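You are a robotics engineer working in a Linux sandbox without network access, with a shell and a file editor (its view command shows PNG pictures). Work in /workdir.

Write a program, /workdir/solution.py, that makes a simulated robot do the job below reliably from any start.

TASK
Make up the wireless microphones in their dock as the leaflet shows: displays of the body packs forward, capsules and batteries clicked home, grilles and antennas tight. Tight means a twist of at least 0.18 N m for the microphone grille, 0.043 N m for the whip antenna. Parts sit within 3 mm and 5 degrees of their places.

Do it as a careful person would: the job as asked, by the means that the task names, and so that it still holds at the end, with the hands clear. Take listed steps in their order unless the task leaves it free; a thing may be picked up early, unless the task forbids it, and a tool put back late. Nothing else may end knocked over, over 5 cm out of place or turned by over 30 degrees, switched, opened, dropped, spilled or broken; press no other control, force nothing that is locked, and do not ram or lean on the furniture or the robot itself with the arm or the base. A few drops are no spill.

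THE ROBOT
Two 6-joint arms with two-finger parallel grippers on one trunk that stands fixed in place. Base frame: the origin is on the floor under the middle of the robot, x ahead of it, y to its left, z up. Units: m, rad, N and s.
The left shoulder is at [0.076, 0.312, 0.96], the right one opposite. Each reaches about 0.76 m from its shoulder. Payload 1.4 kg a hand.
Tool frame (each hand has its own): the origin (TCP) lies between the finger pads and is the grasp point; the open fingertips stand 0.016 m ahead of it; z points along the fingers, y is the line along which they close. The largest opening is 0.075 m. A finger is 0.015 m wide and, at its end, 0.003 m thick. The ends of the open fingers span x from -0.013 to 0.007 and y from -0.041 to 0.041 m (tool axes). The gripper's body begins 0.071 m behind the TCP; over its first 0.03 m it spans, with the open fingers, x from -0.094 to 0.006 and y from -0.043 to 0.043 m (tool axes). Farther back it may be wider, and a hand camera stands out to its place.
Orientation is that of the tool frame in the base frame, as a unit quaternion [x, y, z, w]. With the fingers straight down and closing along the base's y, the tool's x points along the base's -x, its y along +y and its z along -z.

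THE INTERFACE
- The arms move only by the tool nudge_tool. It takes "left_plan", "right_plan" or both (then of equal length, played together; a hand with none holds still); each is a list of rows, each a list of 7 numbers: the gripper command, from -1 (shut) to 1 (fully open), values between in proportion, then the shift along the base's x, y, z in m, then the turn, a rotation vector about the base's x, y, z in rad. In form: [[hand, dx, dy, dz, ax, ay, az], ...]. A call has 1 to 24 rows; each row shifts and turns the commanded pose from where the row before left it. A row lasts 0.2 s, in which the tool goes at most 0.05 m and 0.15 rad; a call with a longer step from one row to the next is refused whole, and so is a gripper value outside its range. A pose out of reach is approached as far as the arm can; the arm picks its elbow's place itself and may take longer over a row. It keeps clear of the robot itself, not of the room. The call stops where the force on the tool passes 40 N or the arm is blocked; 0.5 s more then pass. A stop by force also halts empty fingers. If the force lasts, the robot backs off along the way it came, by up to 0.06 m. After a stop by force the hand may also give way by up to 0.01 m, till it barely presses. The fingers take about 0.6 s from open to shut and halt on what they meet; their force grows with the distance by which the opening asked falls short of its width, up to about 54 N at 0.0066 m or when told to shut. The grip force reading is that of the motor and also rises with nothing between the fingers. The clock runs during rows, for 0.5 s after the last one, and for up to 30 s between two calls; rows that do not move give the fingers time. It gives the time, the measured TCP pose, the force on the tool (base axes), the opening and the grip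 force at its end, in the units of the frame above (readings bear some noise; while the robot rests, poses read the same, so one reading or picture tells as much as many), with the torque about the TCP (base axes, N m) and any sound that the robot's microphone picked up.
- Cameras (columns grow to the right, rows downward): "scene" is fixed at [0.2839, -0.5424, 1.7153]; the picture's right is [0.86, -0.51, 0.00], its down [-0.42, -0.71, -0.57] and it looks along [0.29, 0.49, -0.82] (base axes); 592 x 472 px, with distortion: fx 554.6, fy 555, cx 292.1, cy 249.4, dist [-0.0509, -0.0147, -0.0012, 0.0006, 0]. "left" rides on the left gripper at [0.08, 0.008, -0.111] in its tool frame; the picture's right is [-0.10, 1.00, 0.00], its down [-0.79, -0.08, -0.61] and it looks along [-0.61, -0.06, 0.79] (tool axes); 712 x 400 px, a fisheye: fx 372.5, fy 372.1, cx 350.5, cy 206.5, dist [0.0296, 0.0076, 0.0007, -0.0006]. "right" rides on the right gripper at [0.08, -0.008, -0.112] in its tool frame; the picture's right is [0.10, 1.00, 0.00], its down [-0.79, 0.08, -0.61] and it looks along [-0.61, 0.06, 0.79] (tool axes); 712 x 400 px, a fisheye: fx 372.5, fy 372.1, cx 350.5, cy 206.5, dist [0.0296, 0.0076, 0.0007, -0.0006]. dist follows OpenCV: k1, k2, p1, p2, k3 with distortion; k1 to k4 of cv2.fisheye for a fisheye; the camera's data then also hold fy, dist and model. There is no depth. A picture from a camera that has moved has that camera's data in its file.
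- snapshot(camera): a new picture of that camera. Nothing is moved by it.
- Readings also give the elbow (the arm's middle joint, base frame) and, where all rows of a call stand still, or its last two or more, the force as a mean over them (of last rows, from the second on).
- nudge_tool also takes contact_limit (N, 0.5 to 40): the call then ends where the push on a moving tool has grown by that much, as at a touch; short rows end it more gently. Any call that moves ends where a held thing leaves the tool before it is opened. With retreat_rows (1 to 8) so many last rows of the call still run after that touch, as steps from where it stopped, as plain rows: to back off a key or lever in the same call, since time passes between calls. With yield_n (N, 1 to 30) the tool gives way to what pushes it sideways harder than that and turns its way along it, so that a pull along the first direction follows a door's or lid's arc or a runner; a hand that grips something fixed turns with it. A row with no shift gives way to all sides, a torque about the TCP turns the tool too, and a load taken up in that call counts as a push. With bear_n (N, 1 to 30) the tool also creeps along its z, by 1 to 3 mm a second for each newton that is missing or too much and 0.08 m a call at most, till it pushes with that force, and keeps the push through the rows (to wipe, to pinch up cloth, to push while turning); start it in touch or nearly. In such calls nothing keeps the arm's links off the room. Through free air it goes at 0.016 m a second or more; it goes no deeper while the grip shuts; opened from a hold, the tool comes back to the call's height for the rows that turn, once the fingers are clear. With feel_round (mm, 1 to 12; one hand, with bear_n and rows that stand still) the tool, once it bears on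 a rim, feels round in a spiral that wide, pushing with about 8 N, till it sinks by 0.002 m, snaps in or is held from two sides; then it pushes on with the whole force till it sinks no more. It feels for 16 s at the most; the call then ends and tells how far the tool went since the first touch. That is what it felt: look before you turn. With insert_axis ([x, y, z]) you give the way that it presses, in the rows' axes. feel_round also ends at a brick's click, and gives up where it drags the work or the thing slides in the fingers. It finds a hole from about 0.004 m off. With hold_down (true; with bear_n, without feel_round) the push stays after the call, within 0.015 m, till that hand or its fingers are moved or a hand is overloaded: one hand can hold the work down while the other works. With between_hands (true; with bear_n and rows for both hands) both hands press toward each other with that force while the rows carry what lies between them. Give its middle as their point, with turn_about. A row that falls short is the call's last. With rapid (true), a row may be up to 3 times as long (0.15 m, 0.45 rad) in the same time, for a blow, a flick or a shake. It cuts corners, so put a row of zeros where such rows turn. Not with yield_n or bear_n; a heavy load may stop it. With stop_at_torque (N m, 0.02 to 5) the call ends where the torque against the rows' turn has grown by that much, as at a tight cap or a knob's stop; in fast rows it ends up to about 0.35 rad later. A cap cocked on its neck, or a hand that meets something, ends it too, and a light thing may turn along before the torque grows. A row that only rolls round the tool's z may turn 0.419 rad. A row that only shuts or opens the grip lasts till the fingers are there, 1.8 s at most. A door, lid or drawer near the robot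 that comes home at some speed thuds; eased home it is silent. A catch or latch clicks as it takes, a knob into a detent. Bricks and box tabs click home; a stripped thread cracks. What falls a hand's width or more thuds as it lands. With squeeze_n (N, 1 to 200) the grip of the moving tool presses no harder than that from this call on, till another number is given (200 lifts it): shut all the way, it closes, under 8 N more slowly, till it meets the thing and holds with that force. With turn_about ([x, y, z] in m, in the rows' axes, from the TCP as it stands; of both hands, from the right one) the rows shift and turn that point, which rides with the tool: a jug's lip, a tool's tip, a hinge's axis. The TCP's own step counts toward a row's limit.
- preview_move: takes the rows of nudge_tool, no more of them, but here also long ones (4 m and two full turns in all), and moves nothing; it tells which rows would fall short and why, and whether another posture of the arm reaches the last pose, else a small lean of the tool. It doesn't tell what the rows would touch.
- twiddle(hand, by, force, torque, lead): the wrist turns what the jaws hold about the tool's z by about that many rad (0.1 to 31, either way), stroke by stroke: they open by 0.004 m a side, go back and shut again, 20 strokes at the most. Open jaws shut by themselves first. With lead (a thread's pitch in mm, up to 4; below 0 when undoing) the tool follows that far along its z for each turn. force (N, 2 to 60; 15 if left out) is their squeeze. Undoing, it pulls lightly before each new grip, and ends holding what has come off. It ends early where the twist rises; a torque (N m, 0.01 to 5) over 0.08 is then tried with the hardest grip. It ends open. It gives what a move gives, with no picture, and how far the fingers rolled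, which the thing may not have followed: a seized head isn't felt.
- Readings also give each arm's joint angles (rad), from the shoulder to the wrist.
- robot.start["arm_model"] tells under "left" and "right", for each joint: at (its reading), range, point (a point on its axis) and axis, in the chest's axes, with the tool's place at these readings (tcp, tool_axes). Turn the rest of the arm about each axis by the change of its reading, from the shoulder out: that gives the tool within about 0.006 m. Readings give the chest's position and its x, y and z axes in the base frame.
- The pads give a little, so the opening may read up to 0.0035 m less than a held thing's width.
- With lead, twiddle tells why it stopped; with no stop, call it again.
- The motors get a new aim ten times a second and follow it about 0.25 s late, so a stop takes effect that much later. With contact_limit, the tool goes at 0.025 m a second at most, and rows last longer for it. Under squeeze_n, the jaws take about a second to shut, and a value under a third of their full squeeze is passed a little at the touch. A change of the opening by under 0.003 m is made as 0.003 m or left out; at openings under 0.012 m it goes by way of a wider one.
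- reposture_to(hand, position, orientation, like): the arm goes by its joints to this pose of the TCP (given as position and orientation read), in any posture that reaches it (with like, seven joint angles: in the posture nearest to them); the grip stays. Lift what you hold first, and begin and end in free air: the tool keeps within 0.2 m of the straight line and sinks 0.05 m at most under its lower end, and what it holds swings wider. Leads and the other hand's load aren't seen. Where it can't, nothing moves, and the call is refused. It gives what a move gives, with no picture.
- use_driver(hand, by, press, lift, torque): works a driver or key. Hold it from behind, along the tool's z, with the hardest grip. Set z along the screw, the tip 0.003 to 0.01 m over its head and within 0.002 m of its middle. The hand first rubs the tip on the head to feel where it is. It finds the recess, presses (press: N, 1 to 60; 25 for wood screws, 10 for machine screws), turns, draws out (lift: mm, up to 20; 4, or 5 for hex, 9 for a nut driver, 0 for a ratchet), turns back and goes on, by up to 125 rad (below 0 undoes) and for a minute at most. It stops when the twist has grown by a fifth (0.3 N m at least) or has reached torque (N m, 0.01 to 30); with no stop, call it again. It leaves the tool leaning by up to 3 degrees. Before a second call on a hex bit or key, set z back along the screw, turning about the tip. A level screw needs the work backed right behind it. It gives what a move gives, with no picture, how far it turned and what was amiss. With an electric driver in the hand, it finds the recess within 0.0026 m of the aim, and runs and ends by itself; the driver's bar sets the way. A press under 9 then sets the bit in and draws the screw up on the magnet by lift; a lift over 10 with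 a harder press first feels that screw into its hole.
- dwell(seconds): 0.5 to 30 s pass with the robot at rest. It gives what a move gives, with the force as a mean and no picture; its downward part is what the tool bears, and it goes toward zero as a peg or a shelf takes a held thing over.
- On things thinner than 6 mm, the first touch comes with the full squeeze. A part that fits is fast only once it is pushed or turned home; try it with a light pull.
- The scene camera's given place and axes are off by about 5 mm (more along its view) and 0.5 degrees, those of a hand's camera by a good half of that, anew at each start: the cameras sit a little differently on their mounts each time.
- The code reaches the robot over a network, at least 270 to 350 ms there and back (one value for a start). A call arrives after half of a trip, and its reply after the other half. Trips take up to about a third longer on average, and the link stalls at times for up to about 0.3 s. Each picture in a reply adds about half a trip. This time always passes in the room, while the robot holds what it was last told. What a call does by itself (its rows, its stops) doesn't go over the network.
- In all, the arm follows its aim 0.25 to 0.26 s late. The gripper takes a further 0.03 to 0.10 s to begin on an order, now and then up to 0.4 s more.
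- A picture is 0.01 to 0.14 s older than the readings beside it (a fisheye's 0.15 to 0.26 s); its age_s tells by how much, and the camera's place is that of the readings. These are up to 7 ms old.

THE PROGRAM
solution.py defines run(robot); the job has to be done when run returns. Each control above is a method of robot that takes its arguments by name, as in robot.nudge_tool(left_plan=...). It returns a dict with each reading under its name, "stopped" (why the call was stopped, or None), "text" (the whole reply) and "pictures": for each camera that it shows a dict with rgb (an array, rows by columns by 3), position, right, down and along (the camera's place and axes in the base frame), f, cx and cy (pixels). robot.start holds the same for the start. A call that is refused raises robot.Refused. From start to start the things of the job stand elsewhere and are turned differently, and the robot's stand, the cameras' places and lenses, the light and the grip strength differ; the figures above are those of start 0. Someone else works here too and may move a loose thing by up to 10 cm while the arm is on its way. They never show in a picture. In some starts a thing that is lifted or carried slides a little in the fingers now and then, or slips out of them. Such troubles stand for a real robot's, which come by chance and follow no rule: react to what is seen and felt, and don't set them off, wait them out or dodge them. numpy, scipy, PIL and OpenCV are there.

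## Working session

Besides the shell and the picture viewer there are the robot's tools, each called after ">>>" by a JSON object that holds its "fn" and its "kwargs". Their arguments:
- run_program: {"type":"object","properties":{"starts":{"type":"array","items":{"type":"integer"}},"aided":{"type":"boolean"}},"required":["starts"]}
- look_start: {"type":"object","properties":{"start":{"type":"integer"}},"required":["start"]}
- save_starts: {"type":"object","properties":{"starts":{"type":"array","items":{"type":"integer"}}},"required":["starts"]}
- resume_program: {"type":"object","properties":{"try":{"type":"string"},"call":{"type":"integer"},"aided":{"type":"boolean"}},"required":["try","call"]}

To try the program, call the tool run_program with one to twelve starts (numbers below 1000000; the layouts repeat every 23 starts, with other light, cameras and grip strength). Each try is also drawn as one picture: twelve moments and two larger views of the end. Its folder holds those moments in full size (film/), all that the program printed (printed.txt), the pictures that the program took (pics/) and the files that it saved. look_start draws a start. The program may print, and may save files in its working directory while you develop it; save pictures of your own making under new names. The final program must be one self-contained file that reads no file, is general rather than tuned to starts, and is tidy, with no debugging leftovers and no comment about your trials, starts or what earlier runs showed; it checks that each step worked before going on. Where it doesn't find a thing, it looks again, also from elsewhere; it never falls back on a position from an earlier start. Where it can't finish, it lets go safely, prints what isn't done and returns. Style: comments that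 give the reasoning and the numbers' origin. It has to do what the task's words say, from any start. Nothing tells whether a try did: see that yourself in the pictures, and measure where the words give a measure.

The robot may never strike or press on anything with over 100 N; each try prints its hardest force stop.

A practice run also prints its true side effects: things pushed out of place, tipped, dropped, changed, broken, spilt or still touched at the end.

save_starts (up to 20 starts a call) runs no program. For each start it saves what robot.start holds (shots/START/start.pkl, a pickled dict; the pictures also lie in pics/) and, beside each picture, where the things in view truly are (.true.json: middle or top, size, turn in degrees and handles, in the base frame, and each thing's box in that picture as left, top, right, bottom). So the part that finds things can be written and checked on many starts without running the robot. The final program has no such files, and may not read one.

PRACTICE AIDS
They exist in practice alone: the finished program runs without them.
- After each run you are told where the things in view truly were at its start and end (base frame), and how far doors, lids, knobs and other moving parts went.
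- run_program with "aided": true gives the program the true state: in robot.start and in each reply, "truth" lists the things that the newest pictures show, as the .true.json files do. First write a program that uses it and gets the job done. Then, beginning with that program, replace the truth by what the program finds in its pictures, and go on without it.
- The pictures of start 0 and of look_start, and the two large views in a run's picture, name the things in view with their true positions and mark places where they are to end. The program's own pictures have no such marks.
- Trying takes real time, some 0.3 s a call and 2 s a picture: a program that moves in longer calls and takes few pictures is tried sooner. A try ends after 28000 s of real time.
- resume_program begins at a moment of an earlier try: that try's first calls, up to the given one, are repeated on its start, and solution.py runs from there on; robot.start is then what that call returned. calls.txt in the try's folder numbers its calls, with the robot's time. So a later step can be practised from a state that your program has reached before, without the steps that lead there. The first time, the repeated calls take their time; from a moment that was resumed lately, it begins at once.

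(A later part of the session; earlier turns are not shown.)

View /workdir/view/a.png

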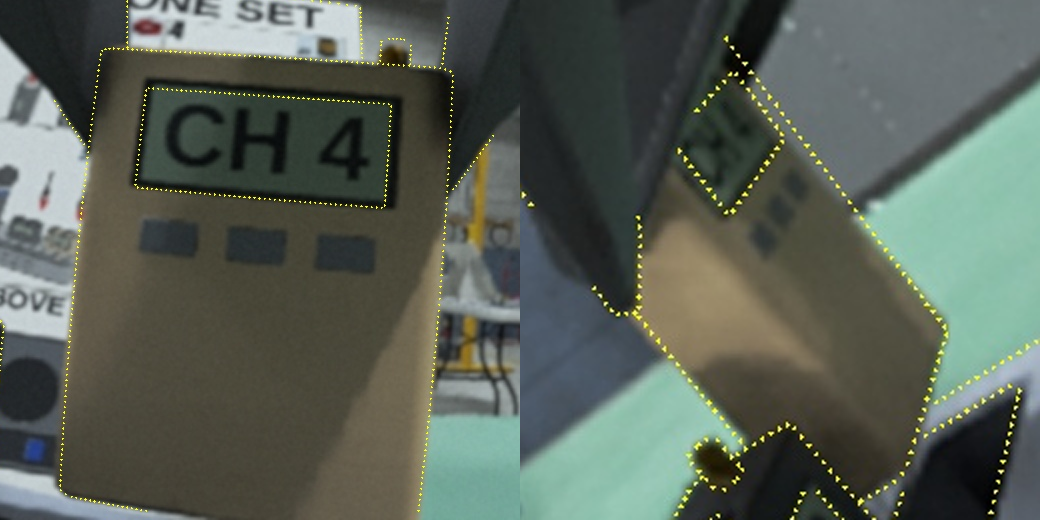

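```bash
cd /workdir && export OPENBLAS_NUM_THREADS=1 PYTHONPATH=$PYTHONPATH:dev; cat dev/offline.py | head -40; sed -n 1,158p src/b_shapes.py
```

```text
# offline world from a saved start
import sys,pickle,json,glob
sys.path[:0]=['dev']
def load(*extra):
    G={}
    src=''.join(open(f).read() for f in sorted(glob.glob('/workdir/src/[a-y]_*.py'))+['/workdir/dev/dbg.py',*extra])
    open('/tmp/all.py','w').write(src); exec(compile(src,'/tmp/all.py','exec'),G); G['World'].look=G['_look']; return G
def read_log(d):
    f=open(d+'/log.pkl','rb'); out=[]
    while True:
        try: out.append(pickle.load(f))
        except (EOFError,pickle.UnpicklingError): return out[0],out[1:]
class Tape:
    """Plays a run's replies back, whatever is asked."""
    class Refused(Exception): pass
    def __init__(s,run,at=0):
        s.d=sorted(glob.glob(f'/workdir/runs/{run}*'))[-1]; s.start,log=read_log(s.d); s.log=[e for e in log if e[0]>at]
    def __getattr__(s,name):
        def call(**kw):
            if not s.log: raise SystemExit('tape ended')
            n,nm,k,r,look=s.log.pop(0)
            if nm!=name: raise SystemExit('tape diverged at %d'%n)
            return dict(r,pictures={k['camera']:pickle.load(open(f'{s.d}/ov/{look:03d}.pkl','rb'))['picture']} if nm=='snapshot' else {})
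        return call
class Fake:
    class Refused(Exception): pass
    def __init__(s,n):
        s.start=pickle.load(open(f'/workdir/shots/{n}/start.pkl','rb'))
        s.truth=[t for c in ('scene','left','right') for t in json.load(open(f'/workdir/shots/{n}/pics/000_{c}.true.json'))['things']]


# ----------------------------------------------------------------------------
# Shapes: convex solids, given in mm, that serve both to predict what a camera
# sees and to keep the hands clear of things
# ----------------------------------------------------------------------------
class Solid:
    """A convex solid. `trust` weighs its edges in a fit; a `flat` one is only a print on another.

    Only on large pale things do the `creases` between two faces show well enough to be used. The colour of
    a `vague` one can't be relied on: bright metal mirrors the table, and holes and thin rods show what is behind.
    """

    def __init__(self, corners, colour, rounding=(0, 0), trust=1.0, flat=False, creases=False, tapered=False, vague=False):
        corners = np.asarray(corners, float) * MM
        hull = ConvexHull(corners)
        face, planes = np.full(len(hull.equations), -1), []
        for i, plane in enumerate(hull.equations):
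            if face[i] < 0:
                face[(hull.equations[:, :3] @ plane[:3] > 1 - 1e-7) & (face < 0)] = len(planes)
                planes.append(plane)
        planes = np.array(planes)
        self.normals, self.offsets = planes[:, :3], -planes[:, 3]
        edges = np.array([(*np.delete(hull.simplices[i], k), face[i], face[j])
                          for i in range(len(face)) for k, j in enumerate(hull.neighbors[i])
                          if face[i] < face[j]])
        self.ends, self.faces = corners[edges[:, :2]], edges[:, 2:]
        self.sharp = np.prod(self.normals[self.faces], 1).sum(1) < 0.5
        self.corners, self.triangles = corners, corners[hull.simplices]
        self.centre = (corners.max(0) + corners.min(0)) / 2
        self.half = corners.max(0) - self.centre
        self.radius = np.linalg.norm(corners - self.centre, axis=1).max()
        self.rounding, self.tapered, self.vague = np.array(rounding) * MM, tapered, vague
        self.colour, self.trust, self.flat, self.creases = np.array(colour, float), trust, flat, creases

    def hits(self, origin, rays):
        """Which rays meet the solid, how far off, and on which face."""
        to_centre = self.centre - origin
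        along = rays @ to_centre
        near = np.nonzero((to_centre @ to_centre - along ** 2 < self.radius ** 2) & (along > -self.radius))[0]
        slope = rays[near] @ self.normals.T
        slope[np.abs(slope) < 1e-12] = 1e-12
        reach = (self.offsets - self.normals @ origin) / slope
        entry = np.where(slope < 0, reach, -np.inf)
        face = entry.argmax(1)
        first = entry[np.arange(len(near)), face]
        met = (first > 0) & (first < np.where(slope > 0, reach, np.inf).min(1))
        return near[met], first[met], face[met]

    def outline(self, eye):
        a, b = (self.normals @ eye > self.offsets)[self.faces].T
        return self.ends[(a != b) | (a & b & self.sharp & self.creases)]

    def distance(self, points):
        """Signed distance to the solid's bounding box, rounded in plan and all over; if `tapered`, to its faces too."""
        in_plan, all_over = self.rounding
        d = np.abs(points - self.centre) - self.half + all_over
        x, y = d[..., 0] + in_plan, d[..., 1] + in_plan
        r = np.hypot(np.maximum(x, 0), np.maximum(y, 0)) + np.minimum(np.maximum(x, y), 0) - in_plan
        z = d[..., 2]
        boxed = np.hypot(np.maximum(r, 0), np.maximum(z, 0)) + np.minimum(np.maximum(r, z), 0) - all_over
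        return np.maximum(boxed, (points @ self.normals.T - self.offsets).max(-1)) if self.tapered else boxed


def loop(half_x, half_y, corner, z, at=(0, 0), steps=6):
    a = (np.arange(4 * steps) + 0.5) * np.pi / (2 * steps)
    r = corner / np.sqrt(np.cos(np.pi / (4 * steps)))  # the polygon straddles the true arc
    return np.c_[at[0] + np.sign(np.cos(a)) * (half_x - corner) + r * np.cos(a),
                 at[1] + np.sign(np.sin(a)) * (half_y - corner) + r * np.sin(a), np.full(4 * steps, z)]


def lathe(profile, colour, at=(0, 0), **options):
    options.setdefault('rounding', (max(r for r, _ in profile), 0))
    return Solid(np.vstack([loop(r, r, r, z, at) for r, z in profile]), colour, **options)


def tube(radius, z0, z1, colour, **options):
    return lathe([(radius, z0), (radius, z1)], colour, **options)


def block(half_x, half_y, corner, z0, z1, colour, **options):
    corners = [loop(half_x, half_y, corner, z, steps=3) for z in (z0, z1)]
    return Solid(np.vstack(corners), colour, (corner, 0), **options)


def brick(xs, ys, zs, colour, **options):
    return Solid([(x, y, z) for x in xs for y in ys for z in zs], colour, **options)


def spot(radius, z, colour, **options):
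    return tube(radius, z - 0.05, z + 0.05, colour, flat=True, **options)


def patch(xs, ys, z, colour, **options):
    return brick(xs, ys, (z - 0.05, z + 0.05), colour, flat=True, **options)


def skin(solids, spacing):
    """Points spread over the solids; `spacing` gives their distance at each place."""
    rng = np.random.default_rng(0)
    triangles = np.vstack([s.triangles for s in solids if not s.flat])
    area = np.linalg.norm(np.cross(triangles[:, 1] - triangles[:, 0], triangles[:, 2] - triangles[:, 0]), axis=1)
    picked = triangles[rng.choice(len(area), 3000, p=area / area.sum())]
    edges = np.vstack([s.ends[s.sharp] for s in solids if not s.flat])
    along = np.linspace(0.1, 0.9, 9)[:, None, None]
    pool = np.vstack([triangles.reshape(-1, 3), (edges[:, 0] * along + edges[:, 1] * (1 - along)).reshape(-1, 3),
                      np.einsum('nk,nkd->nd', rng.dirichlet(np.ones(3), len(picked)), picked)])
    points = []
    while len(pool):
        points.append(pool[0])
        pool = pool[np.linalg.norm(pool - pool[0], axis=1) > spacing(pool[0])]
    return np.array(points)


class Shape:
    """A `mottled` shape shows many other colours besides those of its solids."""

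    def __init__(self, name, solids, mottled=False):
        self.name, self.solids, self.mottled = name, solids, mottled
        low = np.min([s.centre - s.half for s in solids], 0)
        high = np.max([s.centre + s.half for s in solids], 0)
        self.centre, self.size = (low + high) / 2, high - low
        self.radius = max(np.linalg.norm(s.centre - self.centre) + s.radius for s in solids)
        self.skin = skin(solids, lambda p: max(6 * MM, self.radius / 8))

    def distance(self, points):
        return np.min([s.distance(points) for s in self.solids if not s.flat], 0)


# Sizes and colours are measured from close pictures of the parts. Each part's frame has its origin in
# the middle of its foot and z up its length, as it stands when assembled.
TABLE_Z = 0.742
TABLE_COLOUR = np.array([130.0, 165.0, 139.0])
GOLD, HOLE, BLACK = (165, 140, 58), (42, 43, 45), (38, 39, 36)
SOCKETS, POCKETS, DOCK_TOP = ((-122, 8), (-46, 8)), ((30, 8), (112, 8)), 46

# The label strip lies along the dock's -y side; its coloured squares tell the channels apart. The lit
# walls of the holes blur their rims, so these count for little.
DOCK = Shape('dock', [block(161.8, 49.6, 10, 0, DOCK_TOP, (166, 171, 175), creases=True),
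                      patch((-152, 152), (-45.3, -21.5), DOCK_TOP, (75, 75, 77))]
             + [spot(16, DOCK_TOP, HOLE, at=at, trust=0.2) for at in SOCKETS]
             + [patch((x - 33.5, x + 33.5), (y - 12.5, y + 16.4), DOCK_TOP, HOLE, trust=0.2) for x, y in POCKETS]
             + [patch((x + 9.2, x + 21.5), (-40.5, -26.3), DOCK_TOP + 0.1, colour)
                for x, colour in ((-122, (195, 72, 67)), (-46, (70, 118, 195)), (112, (212, 197, 169)))])
HOLDER = Shape('holder', [block(84.3, 28.2, 4, 0, 15.7, (208, 208, 203), creases=True)], mottled=True)
HANDLE = Shape('handle', [lathe([(14.3, 0), (14.9, 0.6), (17.1, 135)], (70, 73, 73)),
                          lathe([(12.5, 135), (12.5, 154), (11, 156)], (155, 160, 155)), tube(4.6, 156, 163, GOLD)])
RED_RING = Shape('red ring', [tube(17.7, 0, 11.8, (205, 75, 62)), spot(13.5, 11.8, (90, 80, 62), trust=0.5, vague=True)])
BLUE_RING = Shape('blue ring', [tube(17.7, 0, 11.8, (68, 118, 200)), spot(13.5, 11.8, (58, 85, 95), trust=0.5, vague=True)])
CAPSULE = Shape('capsule', [lathe([(9.6, 0), (10.3, 0.7), (10.3, 7.8)], (50, 53, 49)),
                            lathe([(10.2, 7.8), (10.2, 24.3), (8.9, 26)], GOLD), spot(8.4, 26, (125, 130, 110), trust=0.5, vague=True)])
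GRILLE = Shape('grille', [lathe([(17.5, 13), (20.6, 17), (23, 23), (23.6, 31), (23.1, 39), (21, 46), (15.3, 52), (4, 56)],
                                (62, 65, 69), rounding=(7, 16)), tube(17.3, 0, 13, (82, 102, 87), trust=0.3, vague=True)])
ANTENNA = Shape('antenna', [lathe([(6.55, 8), (6.55, 35), (2.7, 44)], BLACK, tapered=True),
                            tube(2, 44, 84, BLACK, vague=True), tube(2.8, 84, 90, BLACK, vague=True),
                            tube(6.4, 0, 8, (140, 155, 148), trust=0.4, vague=True)])
BATTERY = Shape('battery', [block(18.1, 7.1, 2, 0, 48.4, (215, 215, 211)), block(18.1, 7.1, 2, 48.4, 61.6, (230, 108, 70))])
```

```bash
cd /workdir && export OPENBLAS_NUM_THREADS=1 PYTHONPATH=$PYTHONPATH:dev; cat > dev/t44.py <<'E'
# rectify the front of a pack: t44.py run:look:name ...
import sys,pickle,glob,offline
G=offline.load(); globals().update(G)
import builtins; print=builtins.print
out=[]
for a in sys.argv[1:]:
    run,look,name=a.split(':'); d=pickle.load(open(sorted(glob.glob(f'runs/{run}*'))[-1]+'/ov/%03d.pkl'%int(look),'rb'))
    shape={'beige':BEIGE_PACK,'black':BLACK_PACK}[name]; view=View(d['picture'],d['T'])
    byname={s.name:s for s in G.values() if isinstance(s,Shape)}
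    T=next(T for n,T in d['bodies'] if n==shape.name)
    bare=Shape('bare',[s for i,s in enumerate(shape.solids) if not(s.flat and s.half[1]<1e-4)])
    screens=[(byname[n],T) for n,T in d['bodies'] if n in byname and n!=shape.name and n!='finger']
    T2,l,sh=fit_alone(view,bare,T,spread_of(3,4),screens); print(a,gap(T2,T)*1e3,l,sh)
    xs=np.arange(-36,36,.2); zs=np.arange(92,40,-.2); X,Z=np.meshgrid(xs,zs)
    im=view.colours(view.project(place(T2,np.stack([X,0*X-11.9,Z],-1).reshape(-1,3)*MM)).reshape(*X.shape,2))
    g=im.mean(2)
    def steps(p,ax):
        s=np.gradient(p); return ['%.1f(%+.0f)'%(ax[i],s[i]*5) for i in range(1,len(s)-1) if abs(s[i])>1.2 and abs(s[i])>=abs(s[i-1]) and abs(s[i])>abs(s[i+1])]
    print(' x',steps(g[(zs>71.5)&(zs<73)].mean(0),xs)); print(' z',steps(g[:,(abs(xs-3)<1.5)].mean(1),zs))
    out.append(np.clip(im*1.5,0,255)[...,::-1])
cv2.imwrite('view/a.png',np.hstack(out))
E
python3 dev/t44.py 050_start112:164:beige 050_start112:165:beige 050_start112:168:beige; W=200 dev/seg.sh 050_start96 'CH3 black pack  t=1596' 0 42 | grep -v "drag"
```

```text
050_start112:164:beige [ -0.4  -0.6   0.2   2.5   4.5 -45.3] 142.31856712536904 0.8628529817323481
 x ['-34.4(-7)', '-31.6(+16)', '-29.2(+13)', '-22.8(-44)', '-21.4(+42)', '-10.0(+7)', '1.8(-9)', '21.2(-24)', '22.8(+29)', '31.6(-16)']
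 z ['91.6(+12)', '88.6(+10)', '85.0(-7)', '83.6(+13)', '81.2(-50)', '76.0(-42)', '74.6(+35)', '71.4(-30)', '61.0(+20)', '57.6(-27)', '56.2(+33)', '51.4(-14)', '45.2(+12)']
050_start112:165:beige [ -0.1  -1.2   0.5 -36.1   5.2  34.2] 157.27081065471532 0.6975071432319684
 x ['-34.2(-10)', '-31.0(+14)', '-23.0(-34)', '-21.2(+31)', '0.2(+10)', '8.2(-13)', '21.2(-31)', '23.0(+36)', '27.2(-10)', '28.0(-11)', '29.6(-7)', '31.0(-8)', '33.2(+16)']
 z ['91.2(-7)', '81.4(+21)', '75.6(-58)', '74.4(+45)', '71.2(-31)', '60.4(+35)', '57.0(-50)', '55.8(+62)', '50.4(-25)', '44.6(+19)']
050_start112:168:beige [ -0.6  -0.4   0.1 -18.9  27.6  19.2] 190.43766076829758 0.7136271875307121
 x ['-30.0(+9)', '-28.6(+17)', '-22.4(-49)', '-20.8(+46)', '-5.6(-7)', '21.4(-29)', '23.2(+41)', '28.4(-11)', '29.8(-7)', '33.2(+15)']
 z ['91.2(-74)', '90.2(+46)', '89.0(+24)', '88.0(-36)', '87.0(+50)', '86.2(-16)', '85.2(+17)', '81.2(-132)', '79.8(+6)', '75.8(-41)', '74.6(+35)', '71.4(-24)', '60.8(+27)', '57.4(-33)', '56.2(+43)', '51.2(-20)', '45.2(+19)']
== CH3 black pack t=1596
 register 210 of 377, 2 of 17, doubt 13
 align [51.9 44.5 43.8] [-0.1 0.3 0.2 -0.1 0.7 -0.6]
 look 146 [909] left poor:handle 45/0.00, red ring 18/0.00 ~dock
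 look 147 [915] left poor:dock 352/0.50 
 look 148 [918] left poor:dock 335/0.52 
 register 344 of 422, 9 of 17, doubt 12
 look 149 [930] left ~dock
 look 150 [932] left 
 look 151 [935] left 
 now [45.6 13.2 -0.6 -11.2 5.4 -24. ] dock(528 328 765 y26 t0)
 legs [('right', 0, 10, 0.5, 1.7), ('left', -53, 0, 2.5, 1.8)]
 look 152 [941] right 
 look 153 [944] right 
 look 154 [948] right 
 look 155 [951] right 
 weight black pack [0.9]
 look 156 [957] right 
 legs [('left', -53, 0, 1.3, 1.8)]
 look 157 [965] left 
 look 158 [968] left poor:beige pack 44/0.60 
 look 159 [976] left poor:beige pack 80/0.59 
 look 160 [985] left poor:black pack 216/0.49 
 look 161 [990] right poor:black pack 72/0.45 
 look 162 [991] left poor:handle 38/0.48 
 look 163 [998] right poor:black pack 87/0.32 
 look 164 [999] left poor:handle 54/0.33 
 look 165 [1002] right 
 look 166 [1003] left poor:black pack 286/0.60, handle 52/0.40 
 look 167 [1011] right 
 look 168 [1012] left poor:black pack 220/0.55, handle 52/0.38 
 hop [0. 0.] lined up [2.5 1.3 6.3 9. 13.6 -1.3] black (547 362 839 y25 t21)
 set in [4.7 -4.3 -0.3 -14.9 10.4 -10.7] black (550 357 832 y25 t19)
 look 169 [1021] left poor:handle 57/0.39 
 look 170 [1027] right 
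 look 171 [1028] left poor:blue ring 55/0.59, black pack 213/0.57, handle 52/0.38 
 look 172 [1036] right 
 look 173 [1037] left poor:handle 48/0.42 
 look 174 [1042] right [ WARN:0@0.716] global loadsave.cpp:1063 imwrite_ Unsupported depth image for selected encoder is fallbacked to CV_8U.
```

View /workdir/view/a.png

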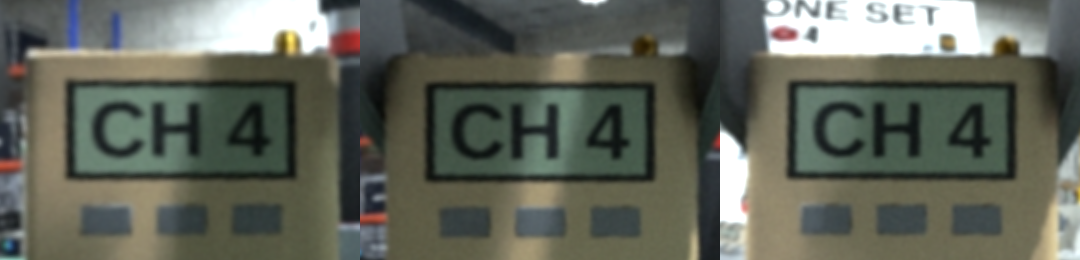

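```bash
cd /workdir && export OPENBLAS_NUM_THREADS=1 PYTHONPATH=$PYTHONPATH:dev; python3 dev/ovs.py 050_start96 2 0.8 - 159 160 161 168; sed -n 1,235p src/e_sight.py
```

```text
# ----------------------------------------------------------------------------
# What lies where, as seen
# ----------------------------------------------------------------------------
# The robot's shelf, column, mast and turntables, measured in the scene pictures.
TRUNK = Shape('trunk', [brick((-80, 160), (-470, 470), (850, 900), HAND_COLOUR), tube(90, 0, 860, HAND_COLOUR),
                        tube(35, 900, 1500, HAND_COLOUR, at=(-20, 0))]
              + [tube(40, 900, 1000, HAND_COLOUR, at=base[:2] / MM) for base in BASE.values()])
# The leaflet is an A3 card that leans back by 28 degrees over a flat foot; its face looks along -y.
PAPER = (200, 197, 188)
LEAFLET = Shape('leaflet', [Solid([(x, y + back, z) for x in (-210, 210) for y, z in ((0, 0), (140, 263)) for back in (0, 2)],
                                  PAPER, tapered=True), brick((-210, 210), (0, 193), (0, 1), PAPER)], mottled=True)
LARGE = [LEAFLET, DOCK, HOLDER]
STOCK = LARGE + [RED_RING, BLUE_RING, BLACK_PACK, BEIGE_PACK] + 2 * [HANDLE, CAPSULE, GRILLE, ANTENNA, BATTERY]

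RESTING = spread_of((1.0, 1.0, 0.05), (0.05, 0.05, 1.0))  # on the table: free only to slide and turn
REACH, CELL = 0.76, 0.01
CELLS = np.stack(np.meshgrid(np.arange(0, 1.2, CELL), np.arange(-1, 1, CELL), TABLE_Z), -1)[:, :, 0]


def reach_to(points):
    """How far points are, in plan, from the nearer arm's turntable."""
    return np.hypot(points[..., 0] - BASE['left'][0], np.abs(points[..., 1]) - BASE['left'][1])


def steep(view, thing):
    return angle_between(view.eye - thing.middle, UP) < 68 * DEG


class Thing(Frame):
    def __init__(self, estimate, shape):
        super().__init__(estimate, None, np.eye(4), RESTING, shape)
        self.name, self.seat = shape.name, None
        self.freedom, self.pivot = RESTING, None
        self.grain = np.inf  # of the last picture in which its colours were matched; inf while its pose is in doubt
        self.fell = False
        self.slide = None  # the spread by which it may slide in a hand or a seat

    def rest_on(self, parent, local, freedom, pivot=None):
        """Set the pose, with the spread by which the thing can move there."""
        self.freedom, self.pivot = freedom, pivot
        self.put(parent, local, freedom, pivot)

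    def move_to(self, T):
        self.origin = self.origin @ inverse(self.T) @ T

    def shake(self, share):
        self.loosen(share * self.freedom, self.pivot)

    def jolt(self, share):
        """A push on a part may have shifted all that it sits on."""
        self.shake(share)
        if isinstance(self.parent, Thing):
            self.parent.jolt(share)

    def rides_on(self, frame):
        return self.parent is frame or (isinstance(self.parent, Thing) and self.parent.rides_on(frame))

    @property
    def loose(self):
        return self.parent is None or self.parent.shape is HOLDER

    @property
    def root(self):
        """The loose thing that carries this one."""
        return self if self.loose or not isinstance(self.parent, Thing) else self.parent.root

    @property
    def middle(self):
        return place(self.T, self.shape.centre)


class Sight:
    def __init__(self, robot):
        self.robot, self.estimate, self.rng = robot, Estimate(), np.random.default_rng(0)
        self.arms = [Arm(robot, side, self.estimate) for side in BASE]
        self.arms[0].partner, self.arms[1].partner = self.arms[::-1]
        self.fingers = {arm: [Frame(self.estimate, arm, np.eye(4), spread_of(0.2, 0.1), f) for f in FINGERS]
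                        for arm in self.arms}
        self.scene = Frame(self.estimate, None, camera_pose(robot.start['pictures']['scene']), spread_of(6, 0.5))
        self.things, self.lost = [], [Thing(self.estimate, shape) for shape in STOCK]
        # Cells of the table that were seen with nothing on them: ever, and in the present search.
        self.bare, self.searched = np.zeros((2,) + CELLS.shape[:2], bool)

    def all(self, shape):
        return [thing for thing in self.things if thing.shape is shape]

    def forget(self, thing):
        if thing in self.things:
            self.things.remove(thing)
            self.lost.append(thing)
        self.searched[:] = False

    def in_view(self, view, thing):
        corners = thing.shape.centre + thing.shape.size / 2 * np.array([[0, 0, 0], *np.eye(3), *-np.eye(3)])
        return view.shows(view.project(place(thing.T, corners))).any()

    def look(self, arm=None):
        """Take a picture with an arm's camera, else the scene camera, and bring all that is known up to date.

        Gives (edge length, share found) for each thing in view.
        """
        name, camera = (arm.side, arm.camera) if arm else ('scene', self.scene)
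        picture = self.robot.snapshot(camera=name)['pictures'][name]
        if arm:
            arm.set_read(camera_pose(picture) @ inverse(arm.mount))  # the same reading with more digits
            for frame, sign in zip(self.fingers[arm], (-1, 1)):
                frame.put(arm, shift(0, sign * arm.width / 2, 0), spread_of((0.2, 0.6, 0.2), 0.1))
        view = self.view = View(picture, camera.T)
        canvas, things = Canvas(view), [thing for thing in self.things if self.in_view(view, thing)]
        for thing in things:
            thing.shake(0.12)
        seen = self.align(canvas, camera, things)
        if seen is None:
            return {}
        self.chart(canvas)
        for thing in {t.root for t in things if t.root.loose}:
            length, share = np.array([seen[t] for t in things if t.root is thing]).T
            if length @ (0.4 - share) > 3:
                thing.grain = np.inf
        # Edges only polish a pose. Colours tell where a thing has gone, or which way round it lies, so they
        # are asked again when its edges fit poorly or it shows far larger than before, but not at a grazing angle.
        doubted = [t for t in things if t.loose and seen[t][0] > 5 and steep(view, t)
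                   and (seen[t][1] < 0.6 or max(view.grain(t.middle), 0.008 * t.shape.radius) < 0.85 * t.grain)]
        if (doubted or self.lost) and self.bare.sum() > 100:
            seen.update(self.fit(view, camera, self.find(canvas, camera, doubted, seen)))
        return {thing: seen[thing] for thing in self.things if thing in seen}

    def align(self, canvas, camera, things):
        """Fit the estimate to a picture; gives None if that can't be used.

        Where most edges are missed, the hand may be farther from its readings than was allowed for. That is tried too.
        """
        estimate, arm, trials = self.estimate, camera.parent, []
        x, cov = estimate.x, estimate.cov
        for doubt in (0, 1, 2) if arm else (0,):
            estimate.x, estimate.cov = x.copy(), cov.copy()
            canvas.view.T = camera.T
            if doubt:
                estimate.loosen(arm.play, doubt * spread_of(2.5, 0.8))
            usable = self.register(canvas, camera, things)
            seen = self.fit(canvas.view, camera, things + self.fingers.get(arm, [])) if usable else None
            length, share = np.array([(20, 0.7 * usable)] + [seen[t] for t in things if usable and not t.rides_on(arm or camera)]).T
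            trials.append((np.average(share, weights=length) - 0.08 * bool(doubt), seen, estimate.x, estimate.cov))
            if trials[-1][0] > 0.6:
                break
        _, seen, estimate.x, estimate.cov = max(trials, key=lambda trial: trial[0])
        if len(trials) > 1: print('   align', np.array([t[0] for t in trials]) * 100, estimate.x[arm.play] * 1e3)  # DEV
        canvas.view.T = camera.T
        return seen

    def pin(self, view, camera, thing, pixel, noise):
        """Take it that a thing's middle is seen at this pixel."""
        view.T = camera.T
        H = view.rates(thing.middle[None])[0] @ (thing.rates() - camera.rates())
        self.estimate.observe(H, H @ self.estimate.x + pixel - view.project(thing.middle), [noise] * 2)
        view.T = camera.T

    def register(self, canvas, camera, things):
        """Where the picture may be off by more than edges can bridge, first bring the things onto their colours.

        Such errors are mostly the camera's, so they shift all things together in a few ways. These are searched.
        Gives whether the picture can be used: one that shows only scraps of what is known would fit anywhere.
        """
        view, seeing = canvas.view, camera.rates()
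        things = [t for t in things if not t.rides_on(camera.parent or camera) and view.shows(view.project(t.middle))]
        if not things:
            return True
        values, vectors = np.linalg.eigh(self.estimate.cov)
        twists = [(t.rates() - seeing) @ vectors * np.sqrt(np.maximum(values, 0)) for t in things]
        middles = np.array([t.middle for t in things])
        ways, sizes, modes = np.linalg.svd(np.vstack(view.rates(middles) @ twists), full_matrices=False)
        doubt = np.median(np.linalg.norm((ways * sizes).reshape(len(things), -1), axis=1))  # pixels
        if doubt < 7:
            return True
        self.hide_robot(canvas, camera)
        dabs = [[a[0] for a in canvas.dabs(t.shape, t.T[None], 60)[:3]] + [swatches(t.shape)[3][:60]] for t in things]
        points, area, distance, tints = map(np.concatenate, zip(*dabs))
        pixels, owner = view.project(points), np.repeat(np.arange(len(things)), 60)
        shifts = view.rates(points) @ (twists @ modes[:6].T)[owner]
        area *= render(view.eye, unit(points - view.eye), [(t.shape, t.T) for t in things])[2] == owner
        # Small things pin a picture as well as large ones do.
        area /= np.sqrt(np.bincount(owner, area) + 50)[owner]
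        mottled = np.array([t.shape.mottled for t in things])[owner]
        tries, best = self.rng.normal(size=(1500, shifts.shape[2])), None
        for step in (0.5, 0.3, 0.15, 0.08, 0.04):
            at, in_picture = canvas.under(pixels + np.einsum('ndk,tk->tnd', shifts, tries))
            shown = area * in_picture * (distance < canvas.depth[at])
            gains = shown * canvas.gain(at, misfit(canvas.tints[at], tints), mottled)
            order = np.argsort(0.5 * np.sum(tries ** 2, 1) - gains.sum(1))
            best, gains, shown = tries[order[0]], gains[order[0]], shown[order[0]]
            tries = np.vstack([best, np.repeat(tries[order[:20]], 25, 0) + step * self.rng.normal(size=(500, len(best)))])
        matched = np.bincount(owner, gains) > 0.3 * np.bincount(owner, area) + 0.1
        print('   register %.0f of %.0f, %d of %d, doubt %.0f' % (gains.sum(), shown.sum(), matched.sum(), len(things), doubt))  # DEV
        if gains.sum() < max(0.4 * shown.sum(), 1.6 * doubt):
            return doubt < 14
        pixels = view.project(middles) + (ways[:, :6] * sizes[:6] @ best).reshape(-1, 2)
        for k in np.nonzero(matched)[0]:
            self.pin(view, camera, things[k], pixels[k], 3 + 0.1 * things[k].shape.radius / view.grain(middles[k]))
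        return True

    def screens(self, view, frames):
        """All the other bodies that may hide these frames."""
        screens = [(t.shape, t.T) for t in self.things if t not in frames and self.in_view(view, t)] + [(TRUNK, np.eye(4))]
        for arm in self.arms:
            screens += arm.bodies()[:1] if self.fingers[arm][0] in frames else arm.bodies()
        return screens

    def fit(self, view, camera, frames):
        """Fit the estimate to the picture's edges.

        A thing that fits poorly may have been nudged or caught on a wrong edge, so it gets a second try with
        more play. Whatever still isn't where it should be is left out, and the rest fitted again.
        """
        estimate, seen, retried = self.estimate, {}, False
        start, screens = estimate.x.copy(), self.screens(view, frames)
        while frames:
            cov, length, agreed = fit_edges(view, camera, frames, screens)
            seen.update(zip(frames, zip(length, agreed)))
            poor = [f for f in frames if isinstance(f, Thing) and seen[f][0] > 15 and seen[f][1] < 0.6]
            wrong = [f for f in frames if seen[f][0] > 0 and seen[f][1] < 0.45]
            if not wrong and (retried or not poor):
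                estimate.cov = cov
                break
            estimate.x = start.copy()
            if poor and not retried:
                for thing in poor:
                    thing.shake(2.5)
            else:
                screens += [(f.shape, f.T) for f in wrong]
                frames = [f for f in frames if f not in wrong]
            retried = True
        view.T = camera.T
        return seen
```

View /workdir/view/a.png

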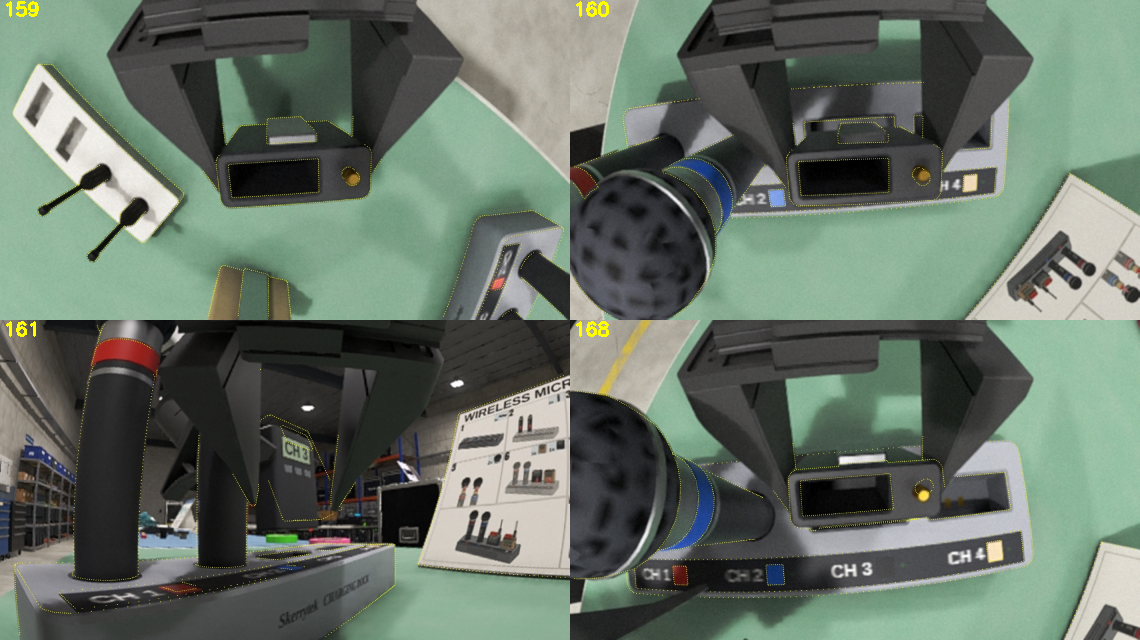

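```bash
cd /workdir && sed -n 236,384p src/e_sight.py; cat src/c_vision2.py
```

```text
    def chart(self, canvas):
        """Note the cells of the table that show its colour."""
        at, in_picture = canvas.under(canvas.view.project(CELLS))
        green = (in_picture & (canvas.table[at] < 4)).astype(np.uint8)
        self.searched |= cv2.morphologyEx(green, cv2.MORPH_OPEN, np.ones((3, 3))) > 0
        self.bare |= self.searched

    def hide_robot(self, canvas, camera):
        if canvas.depth.min() > 0:
            for arm in self.arms:
                own = arm.camera is camera
                hand = [canvas.covered(*body)[0] for body in arm.bodies()]
                links = [canvas.within(centre, radius + 0.01) for centre, radius in zip(*arm.balls())]
                canvas.blank(np.concatenate(hand + links[11 * own:]), 8)
            canvas.blank(canvas.covered(TRUNK, np.eye(4))[0], 6)

    def guesses(self, canvas, thing, outline):
        """Likely poses of a thing, as (odds, pose, parent). One that isn't lost is sought only round its place."""
        shape, near = thing.shape, np.inf if thing in self.lost else thing.shape.radius

        def allowed(xy):
            reached = reach_to(xy) < REACH + 2 * shape.radius
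            return reached & inside(outline, xy, -0.05) & (np.linalg.norm(xy - thing.middle[:2], axis=1) < near)

        # Antennas come in their holder, and only batteries come on any of their faces.
        rests = RESTS.get(shape, [UPRIGHT]) + FALLS.get(shape, []) * (thing.fell or shape is BATTERY)
        guesses = [(1.0 if rest is rests[0] else 0.8, T, None) for rest in rests if thing.fell or shape is not ANTENNA
                   for T in canvas.search(shape, rest, allowed, self.rng)]
        for holder in self.all(HOLDER) if shape is ANTENNA else []:
            holes = holder.T @ ANTENNA_HOLES
            guesses += [(1.5, T, holder) for T in holes[allowed(holes[:, :2, 3])]]
        return guesses

    def offers(self, canvas, thing, guesses):
        """The guesses that the colours bear out, with their evidence."""
        shape, offers = thing.shape, []
        ratings = canvas.rate(shape, np.reshape([T for _, T, _ in guesses], (-1, 4, 4)))
        for (odds, T, parent), rating in zip(guesses, map(Rating._make, zip(*ratings))):
            # Much of the tall leaflet stands against the floor, where nothing can be told.
            if (rating.shown > (0.25 if shape is LEAFLET else 0.5) and rating.match > (0.45 if shape.mottled else 0.6)
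                    and rating.evidence > max(0.2 * rating.size, 10)):
                offers.append((odds * rating.evidence, odds, T, parent))
        return sorted(offers, key=lambda offer: -offer[0])

    def polish(self, canvas, thing, offers):
        """Of these offers, turned and slid, the one whose edges and colours agree best: (pose, parent) or None.

        The pose that the thing has had so far competes too, and has to be clearly beaten.
        """
        shape, screens, trials = thing.shape, self.screens(canvas.view, [thing]), []

        def attempt(odds, T, parent):
            play = spread_of(0.4, 0.7) if parent else RESTING * 4 + np.array([1, 1, 0, 0, 0, 0]) * 0.02 * shape.radius
            T, _, agreed = fit_alone(canvas.view, shape, T, play, screens)
            trials.append((odds * agreed * canvas.rate(shape, T[None]).evidence[0], odds, T, parent, agreed))

        for _, odds, T, parent in offers:
            middle = place(T, shape.centre)
            upright = shape in ROUND and T[2, 2] ** 2 > 0.9
            for angle in [0] if upright else [0, np.pi] + [k * np.pi + a for k in (0, 1) for a in (-0.4, 0.4)] * (shape not in ROUND):
                attempt(odds, shift(middle) @ rot_z(angle) @ shift(-middle) @ T, parent)
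        if thing in self.things:
            attempt(1.1 * offers[0][1], thing.T, thing.parent)
        # Long edges agree however far a thing is slid along them.
        _, odds, T, parent, _ = max(trials, key=lambda trial: trial[0])
        if shape in (DOCK, HOLDER, HANDLE):
            for step in (-0.3, -0.17, -0.08, 0.08, 0.17, 0.3):
                attempt(odds, shift(step * shape.radius * unit(T[:3, shape.size.argmax()] * [1, 1, 0])) @ T, parent)
        return next(((T, parent) for _, _, T, parent, agreed in sorted(trials, key=lambda trial: -trial[0])
                     if agreed > 0.55 and canvas.stands_free(shape, T) > 0.7), None)

    def retrace(self, arm, thing, play):
        """Seek, in the last picture, a thing that has slid in its seat or in the hand by more than edges can bridge.

        `play` is the spread of such a slide. Gives the thing's (edge length, share found) afterwards.
        """
        view, shape, parent = self.view, thing.shape, thing.parent
        about = shift(place(thing.local, shape.centre) if thing.pivot is None else thing.pivot)
        poses = np.array([parent.T @ about @ small_move(d) @ inverse(about) @ thing.local
                          for d in play * self.rng.uniform(-2, 2, (600, 6))])
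        canvas, screens, trials = Canvas(view), self.screens(view, [thing]), []
        for body in screens:
            at, depth = canvas.covered(*body)
            canvas.depth.flat[at] = depth
        evidence, pixels = canvas.rate(shape, poses, 150).evidence, view.project(place(poses, shape.skin[::10]))
        while len(trials) < 10 and evidence.max() > -np.inf:
            best = evidence.argmax()
            trials.append(fit_alone(view, shape, poses[best], spread_of(1.0, 1.0), screens))
            evidence[np.abs(pixels - pixels[best]).max((1, 2)) < 6] = -np.inf
        T, length, agreed = max(trials, key=lambda trial: trial[2] * np.sqrt(trial[1]))
        if length < 8 or agreed < 0.6:
            return length, 0.0
        thing.rest_on(parent, inverse(parent.T) @ T, thing.freedom, thing.pivot)
        thing.loosen(0.2 * play, thing.pivot)
        return self.fit(view, arm.camera, [t for t in self.things if self.in_view(view, t)] + self.fingers[arm])[thing]

    def find(self, canvas, camera, doubted, seen):
        """Look for lost and doubted things. Gives those that got a new pose.

        The thing with most evidence goes first and takes its pixels from the others.
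        """
        view, outline, found = canvas.view, CELLS[self.bare][:, :2], []
        self.hide_robot(canvas, camera)
        canvas.keep_to(outline)
        for thing in self.things:
            if thing not in doubted:
                canvas.paint(thing.shape, thing.T)
        for thing in list(doubted):
            rating = canvas.rate(thing.shape, thing.T[None])
            if rating.shown > 0.5 and (rating.bare > 0.5 or (rating.shown > 0.85 and seen[thing][1] < 0.4)):
                doubted.remove(thing)
                self.forget(thing)
            # A part of a long thing would fit as well farther along it.
            elif rating.shown < (0.85 if thing.shape is DOCK or (thing.shape in LARGE and seen[thing][1] > 0.6) else 0.5):
                doubted.remove(thing)
                canvas.paint(thing.shape, thing.T)
        for large in (True, False):
            sought = {t: self.guesses(canvas, t, outline) for t in doubted + self.lost if (t.shape in LARGE) == large}
            while sought := {t: guesses for t, guesses in sought.items() if guesses}:
                offers = {t: self.offers(canvas, t, guesses) for t, guesses in sought.items()}
                thing = max(offers, key=lambda t: offers[t][0][0] if offers[t] else 0)
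                if not offers[thing]:
                    break
                best = [offer for offer in offers[thing][:3] if offer[0] > 0.7 * offers[thing][0][0]]
                result = self.polish(canvas, thing, best)
                if result is None:
                    sought[thing] = [guess for guess in sought[thing] if not any(guess[1] is offer[2] for offer in best)]
                    continue
                if not (thing in doubted and seen[thing][1] > 0.6
                        and same_pose(thing.shape, result[0], thing.T, MM + 2 * view.grain(thing.middle))):
                    self.settle(view, camera, thing, *result)
                    found.append(thing)
                whole = thing.shape not in LARGE or canvas.rate(thing.shape, thing.T[None]).shown > 0.85
                thing.grain = view.grain(thing.middle) if whole and steep(view, thing) else np.inf
                canvas.paint(thing.shape, thing.T)
                del sought[thing]
        return found

    def settle(self, view, camera, thing, T, parent):
        if thing in self.lost:
            self.lost.remove(thing)
            self.things.append(thing)
        if parent:
            thing.rest_on(parent, inverse(parent.T) @ T, spread_of(0.4, 0.7), np.zeros(3))
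        else:
            thing.rest_on(None, T, RESTING)
            thing.loosen(spread_of((200, 200, 0), (0, 0, 3)))
            self.pin(view, camera, thing, view.project(thing.middle), 1.5)


# ----------------------------------------------------------------------------
# Finding things by colour and shape. A pose is rated by how much better the
# thing's colours explain the pixels it would cover than what is known so far.
# ----------------------------------------------------------------------------
UNEXPLAINED = 7.0  # the misfit granted to a pixel that is like nothing known
# For a pose: the evidence and the area in view, in pixels; the share of the thing that is in view; and
# the shares of that which have the thing's own colours and the table's.
Rating = namedtuple('Rating', 'evidence size shown match bare')


def tint(rgb):
    """Two hues and a brightness, on log scales: a shadow changes only the last."""
    c = np.log(np.asarray(rgb, np.float32) + 10)
    return np.stack([c[..., 0] - c[..., 1], c[..., 2] - c[..., 1], c.mean(-1)], -1)


def hue_miss(tints, hue, least, most):
    """The squared distance of seen hues from one that may be washed out or deepened by these factors."""
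    r, b = tints[..., 0], tints[..., 1]
    deep = np.clip((r * hue[..., 0] + b * hue[..., 1]) / (hue[..., 0] ** 2 + hue[..., 1] ** 2 + 1e-9), least, most)
    return (r - deep * hue[..., 0]) ** 2 + (b - deep * hue[..., 1]) ** 2


def misfit(tints, expected):
    """How badly seen tints fit expected ones, in squared spreads. The spreads are those of the parts in many pictures."""
    light = tints[..., 2] - expected[..., 2]
    # The hue of a dark thing is little more than the light's cast and the camera's grain.
    spread = 0.06 + 0.06 * np.hypot(expected[..., 0], expected[..., 1]) + 0.1 * np.maximum(4.5 - expected[..., 2], 0)
    return (hue_miss(tints, expected, 0.6, 1.35) / spread ** 2
            + ((light + 0.15) / 0.45) ** 2 + (np.maximum(np.abs(light + 0.15) - 0.6, 0) / 0.25) ** 2)


def table_in(view):
    """The picture's tints, brought to the usual exposure, and how badly each fits the table.

    The table's own hue is taken from the picture, since a bright exposure washes it out.
    """
    tints, usual = tint(view.smooth), tint(TABLE_COLOUR)
    green = tints[(tints[..., 0] < -0.1) & (tints[..., 1] < -0.05) & (tints[..., 2] > 4.2)]
    own = np.median(green[::7], 0) if len(green) > 0.03 * view.size.prod() else usual
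    tints[..., 2] += usual[2] - own[2]
    shade = np.maximum(np.abs(usual[2] - tints[..., 2] - 0.25) - 0.5, 0)
    return tints, hue_miss(tints, own, 0.85, 1.5) / 0.027 ** 2 + (shade / 0.1) ** 2


@cache
def swatches(shape):
    """Points spread evenly over a shape's outside, with their normals, the whole area, and their tints."""
    rng, solids = np.random.default_rng(0), [s for s in shape.solids if not s.flat]
    triangles = np.vstack([s.triangles for s in solids])
    owner = np.concatenate([[k] * len(s.triangles) for k, s in enumerate(solids)])
    normals = np.cross(triangles[:, 1] - triangles[:, 0], triangles[:, 2] - triangles[:, 0]) / 2
    normals *= np.sign(np.sum(normals * (triangles.mean(1) - [solids[k].corners.mean(0) for k in owner]), 1))[:, None]
    area = np.linalg.norm(normals, axis=1)
    picked = rng.choice(len(area), 4000, p=area / area.sum())
    points = np.einsum('nk,nkd->nd', rng.dirichlet(np.ones(3), len(picked)), triangles[picked])
    normals, colours = unit(normals[picked]), np.array([s.colour for s in solids])[owner[picked]]
    outside = np.array([not s.vague for s in solids])[owner[picked]]
    for solid in shape.solids:
        depth = ((points + (not solid.flat) * 0.1 * MM * normals) @ solid.normals.T - solid.offsets).max(1)
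        if solid.flat:
            colours[depth < 0.2 * MM] = solid.colour
            outside &= (depth > 0.2 * MM) | (not solid.vague)
        else:
            outside &= depth > 0
    points, normals, colours = points[outside], normals[outside], colours[outside]
    # Each next point is the one farthest from all before, so any leading share of them is spread evenly.
    order, apart = [0], np.full(len(points), np.inf)
    while len(order) < 400:
        apart = np.minimum(apart, np.linalg.norm(np.c_[points, 0.003 * normals] - np.r_[points[order[-1]], 0.003 * normals[order[-1]]], axis=1))
        order.append(apart.argmax())
    return points[order], normals[order], np.full(len(order), area.sum() * outside.mean()), tint(colours[order])


class Canvas:
    """A picture together with the best account of each pixel so far: how far off it is and how badly it fits."""

    def __init__(self, view):
        self.view = view
        self.tints, self.table = table_in(view)
        self.misfit, self.depth = np.minimum(self.table, UNEXPLAINED), np.full(self.table.shape, np.inf)

    @cached_property
    def sights(self):
        """Each pixel's ray in the camera's own axes, which stay true while its pose is fitted."""
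        return self.view.rays(np.stack(np.meshgrid(*map(np.arange, self.view.size)), -1)) @ self.view.T[:3, :3]

    def rays(self, at):
        return self.sights[at] @ self.view.T[:3, :3].T

    def under(self, pixels):
        """Row and column for each position, and whether it lies in the picture."""
        column, row = np.moveaxis(np.clip(np.rint(pixels), 0, self.view.size - 1).astype(int), -1, 0)
        return (row, column), self.view.shows(pixels, 1)

    def within(self, centre, radius):
        """The pixels whose rays pass through a ball."""
        to_centre = place(inverse(self.view.T), centre)
        along = self.sights @ to_centre
        return np.nonzero((to_centre @ to_centre - along ** 2 < radius ** 2) & (along > -radius))[0]

    def covered(self, shape, T):
        """The pixels that a body would cover, with its depth there."""
        near = self.within(place(T, shape.centre), shape.radius)
        depth = render(self.view.eye, self.rays(near), [(shape, T)])[0]
        front = depth < self.depth.flat[near]
        return near[front], depth[front]

    def grown(self, at, pixels):
        mask = np.zeros(self.depth.shape, np.uint8)
        mask.flat[at] = 1
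        return cv2.dilate(mask, cv2.getStructuringElement(cv2.MORPH_ELLIPSE, (2 * pixels + 1,) * 2)) > 0

    def paint(self, shape, T):
        """Let a known thing account for its pixels; the holder only for pale ones, since things stand in it."""
        at, depth = self.covered(shape, T)
        self.depth.flat[at] = depth
        self.misfit[self.grown(at, 2) & ((shape is not HOLDER) | (self.tints[..., 2] > 4.4))] = 0

    def blank(self, at, margin):
        """Leave out pixels that the robot may hide."""
        self.depth[self.grown(at, margin)] = 0

    def keep_to(self, outline):
        """Leave out what lies beyond the table, given points (x, y) that outline it."""
        on_level = self.view.on_level(self.rays(slice(None)), TABLE_Z)[:, :2]
        self.depth.flat[~inside(outline, on_level, -0.01)] = 0

    def gain(self, at, own, mottled=False):
        """The evidence in each pixel for a thing that has this misfit there. For a mottled one, any strange pixel counts."""
        so_far = self.misfit[at]
        return np.maximum((so_far - own) / UNEXPLAINED, np.where(so_far < UNEXPLAINED, -0.8, 0.6 * mottled - 0.3))

    def dabs(self, shape, poses, count):
        """For a stack of poses: the swatches' places, the area in pixels that each shows, their distances and tints.

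        Faces seen at a slant count for less than their area, since blur mixes them with their surroundings.
        """
        points, normals, areas, tints = (a[:count] for a in swatches(shape))
        points, normals = place(poses, points), normals @ poses[:, :3, :3].swapaxes(1, 2)
        sight = self.view.eye - points
        distance, facing = np.sqrt(np.einsum('pnd,pnd->pn', sight, sight)), np.einsum('pnd,pnd->pn', normals, sight)
        return points, np.maximum(facing, 0) ** 2 * areas / count * self.view.focal.prod() / distance ** 4, distance, tints

    def rate(self, shape, poses, count=400):
        points, area, distance, tints = self.dabs(shape, poses, count)
        at, in_picture = self.under(self.view.project(points))
        shown = area * (in_picture & (distance < self.depth[at]))
        own, table, size = misfit(self.tints[at], tints), self.table[at], shown.sum(1) + 1e-6
        return Rating(np.sum(shown * self.gain(at, own, shape.mottled), 1), size, size / (area.sum(1) + 1e-5),
                      np.sum(shown * (own < np.minimum(table, UNEXPLAINED)), 1) / size,
                      np.sum(shown * (table < np.minimum(own, 4)), 1) / size)

    def stands_free(self, shape, T):
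        """The share of a body's surroundings that is accounted for: it is low where the body is part of a larger one."""
        at = self.covered(shape, T)[0]
        around = self.grown(at, 5) & ~self.grown(at, 2)
        return np.mean(np.where(self.depth[around] == 0, 0.5, self.misfit[around] < UNEXPLAINED)) if around.any() else 0

    def search(self, shape, rest, allowed, rng):
        """The best poses, at up to six places, of a thing that rests in this way.

        Random poses are put where pixels have the thing's colours; the best at each place breeds, ever more finely.
        """
        coarse = (slice(None, None, 2),) * 2
        hues, shares = np.unique(swatches(shape)[3], axis=0, return_counts=True)
        hopeful = np.any([self.gain(coarse, misfit(self.tints[coarse], hue)) > 0.3 for hue in hues[shares > 0.15 * shares.sum()]], 0)
        rows, columns = np.nonzero(hopeful & (self.depth[coarse] > 0))
        xy = self.view.on_level(self.view.rays(2 * np.c_[columns, rows]), TABLE_Z + place(rest, shape.centre)[2])[:, :2]
        xy = xy[allowed(xy)]
        if not len(xy):
            return np.zeros((0, 4, 4))
        # One seed for each cell of the table, so that small patches get as many tries as large ones.
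        xy = xy[np.unique(np.rint(xy / (0.15 * shape.radius)), axis=0, return_index=True)[1]]
        count = min(20 * len(xy), 3000)
        tries = np.c_[xy[rng.integers(len(xy), size=count)], rng.uniform(0, 2 * np.pi, count)]

        def evidence(tries, swatch_count):
            poses = resting(shape, rest, tries[..., :2], tries[..., 2]).reshape(-1, 4, 4)
            return self.rate(shape, poses, swatch_count).evidence.reshape(tries.shape[:-1])

        first, best = evidence(tries, 60), []
        while len(best) < 6 and first.max() > 0:
            best.append(tries[first.argmax()])
            first[np.linalg.norm(tries[:, :2] - best[-1][:2], axis=1) < 0.6 * shape.radius] = 0
        best = np.reshape(best, (-1, 3))
        for swatch_count, step in ((80, 0.8), (80, 0.5), (120, 0.3), (200, 0.16), (200, 0.09), (400, 0.05)):
            young = best[:, None] + step * np.array([0.3 * shape.radius, 0.3 * shape.radius, 0.7]) * rng.normal(size=(50, 3))
            young[:, 0] = young[:, 1] = best
            young[:, 1::4, 2] += np.pi
            best = young[np.arange(len(best)), evidence(young, swatch_count).argmax(1)]
        return resting(shape, rest, best[:, :2], best[:, 2])
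```

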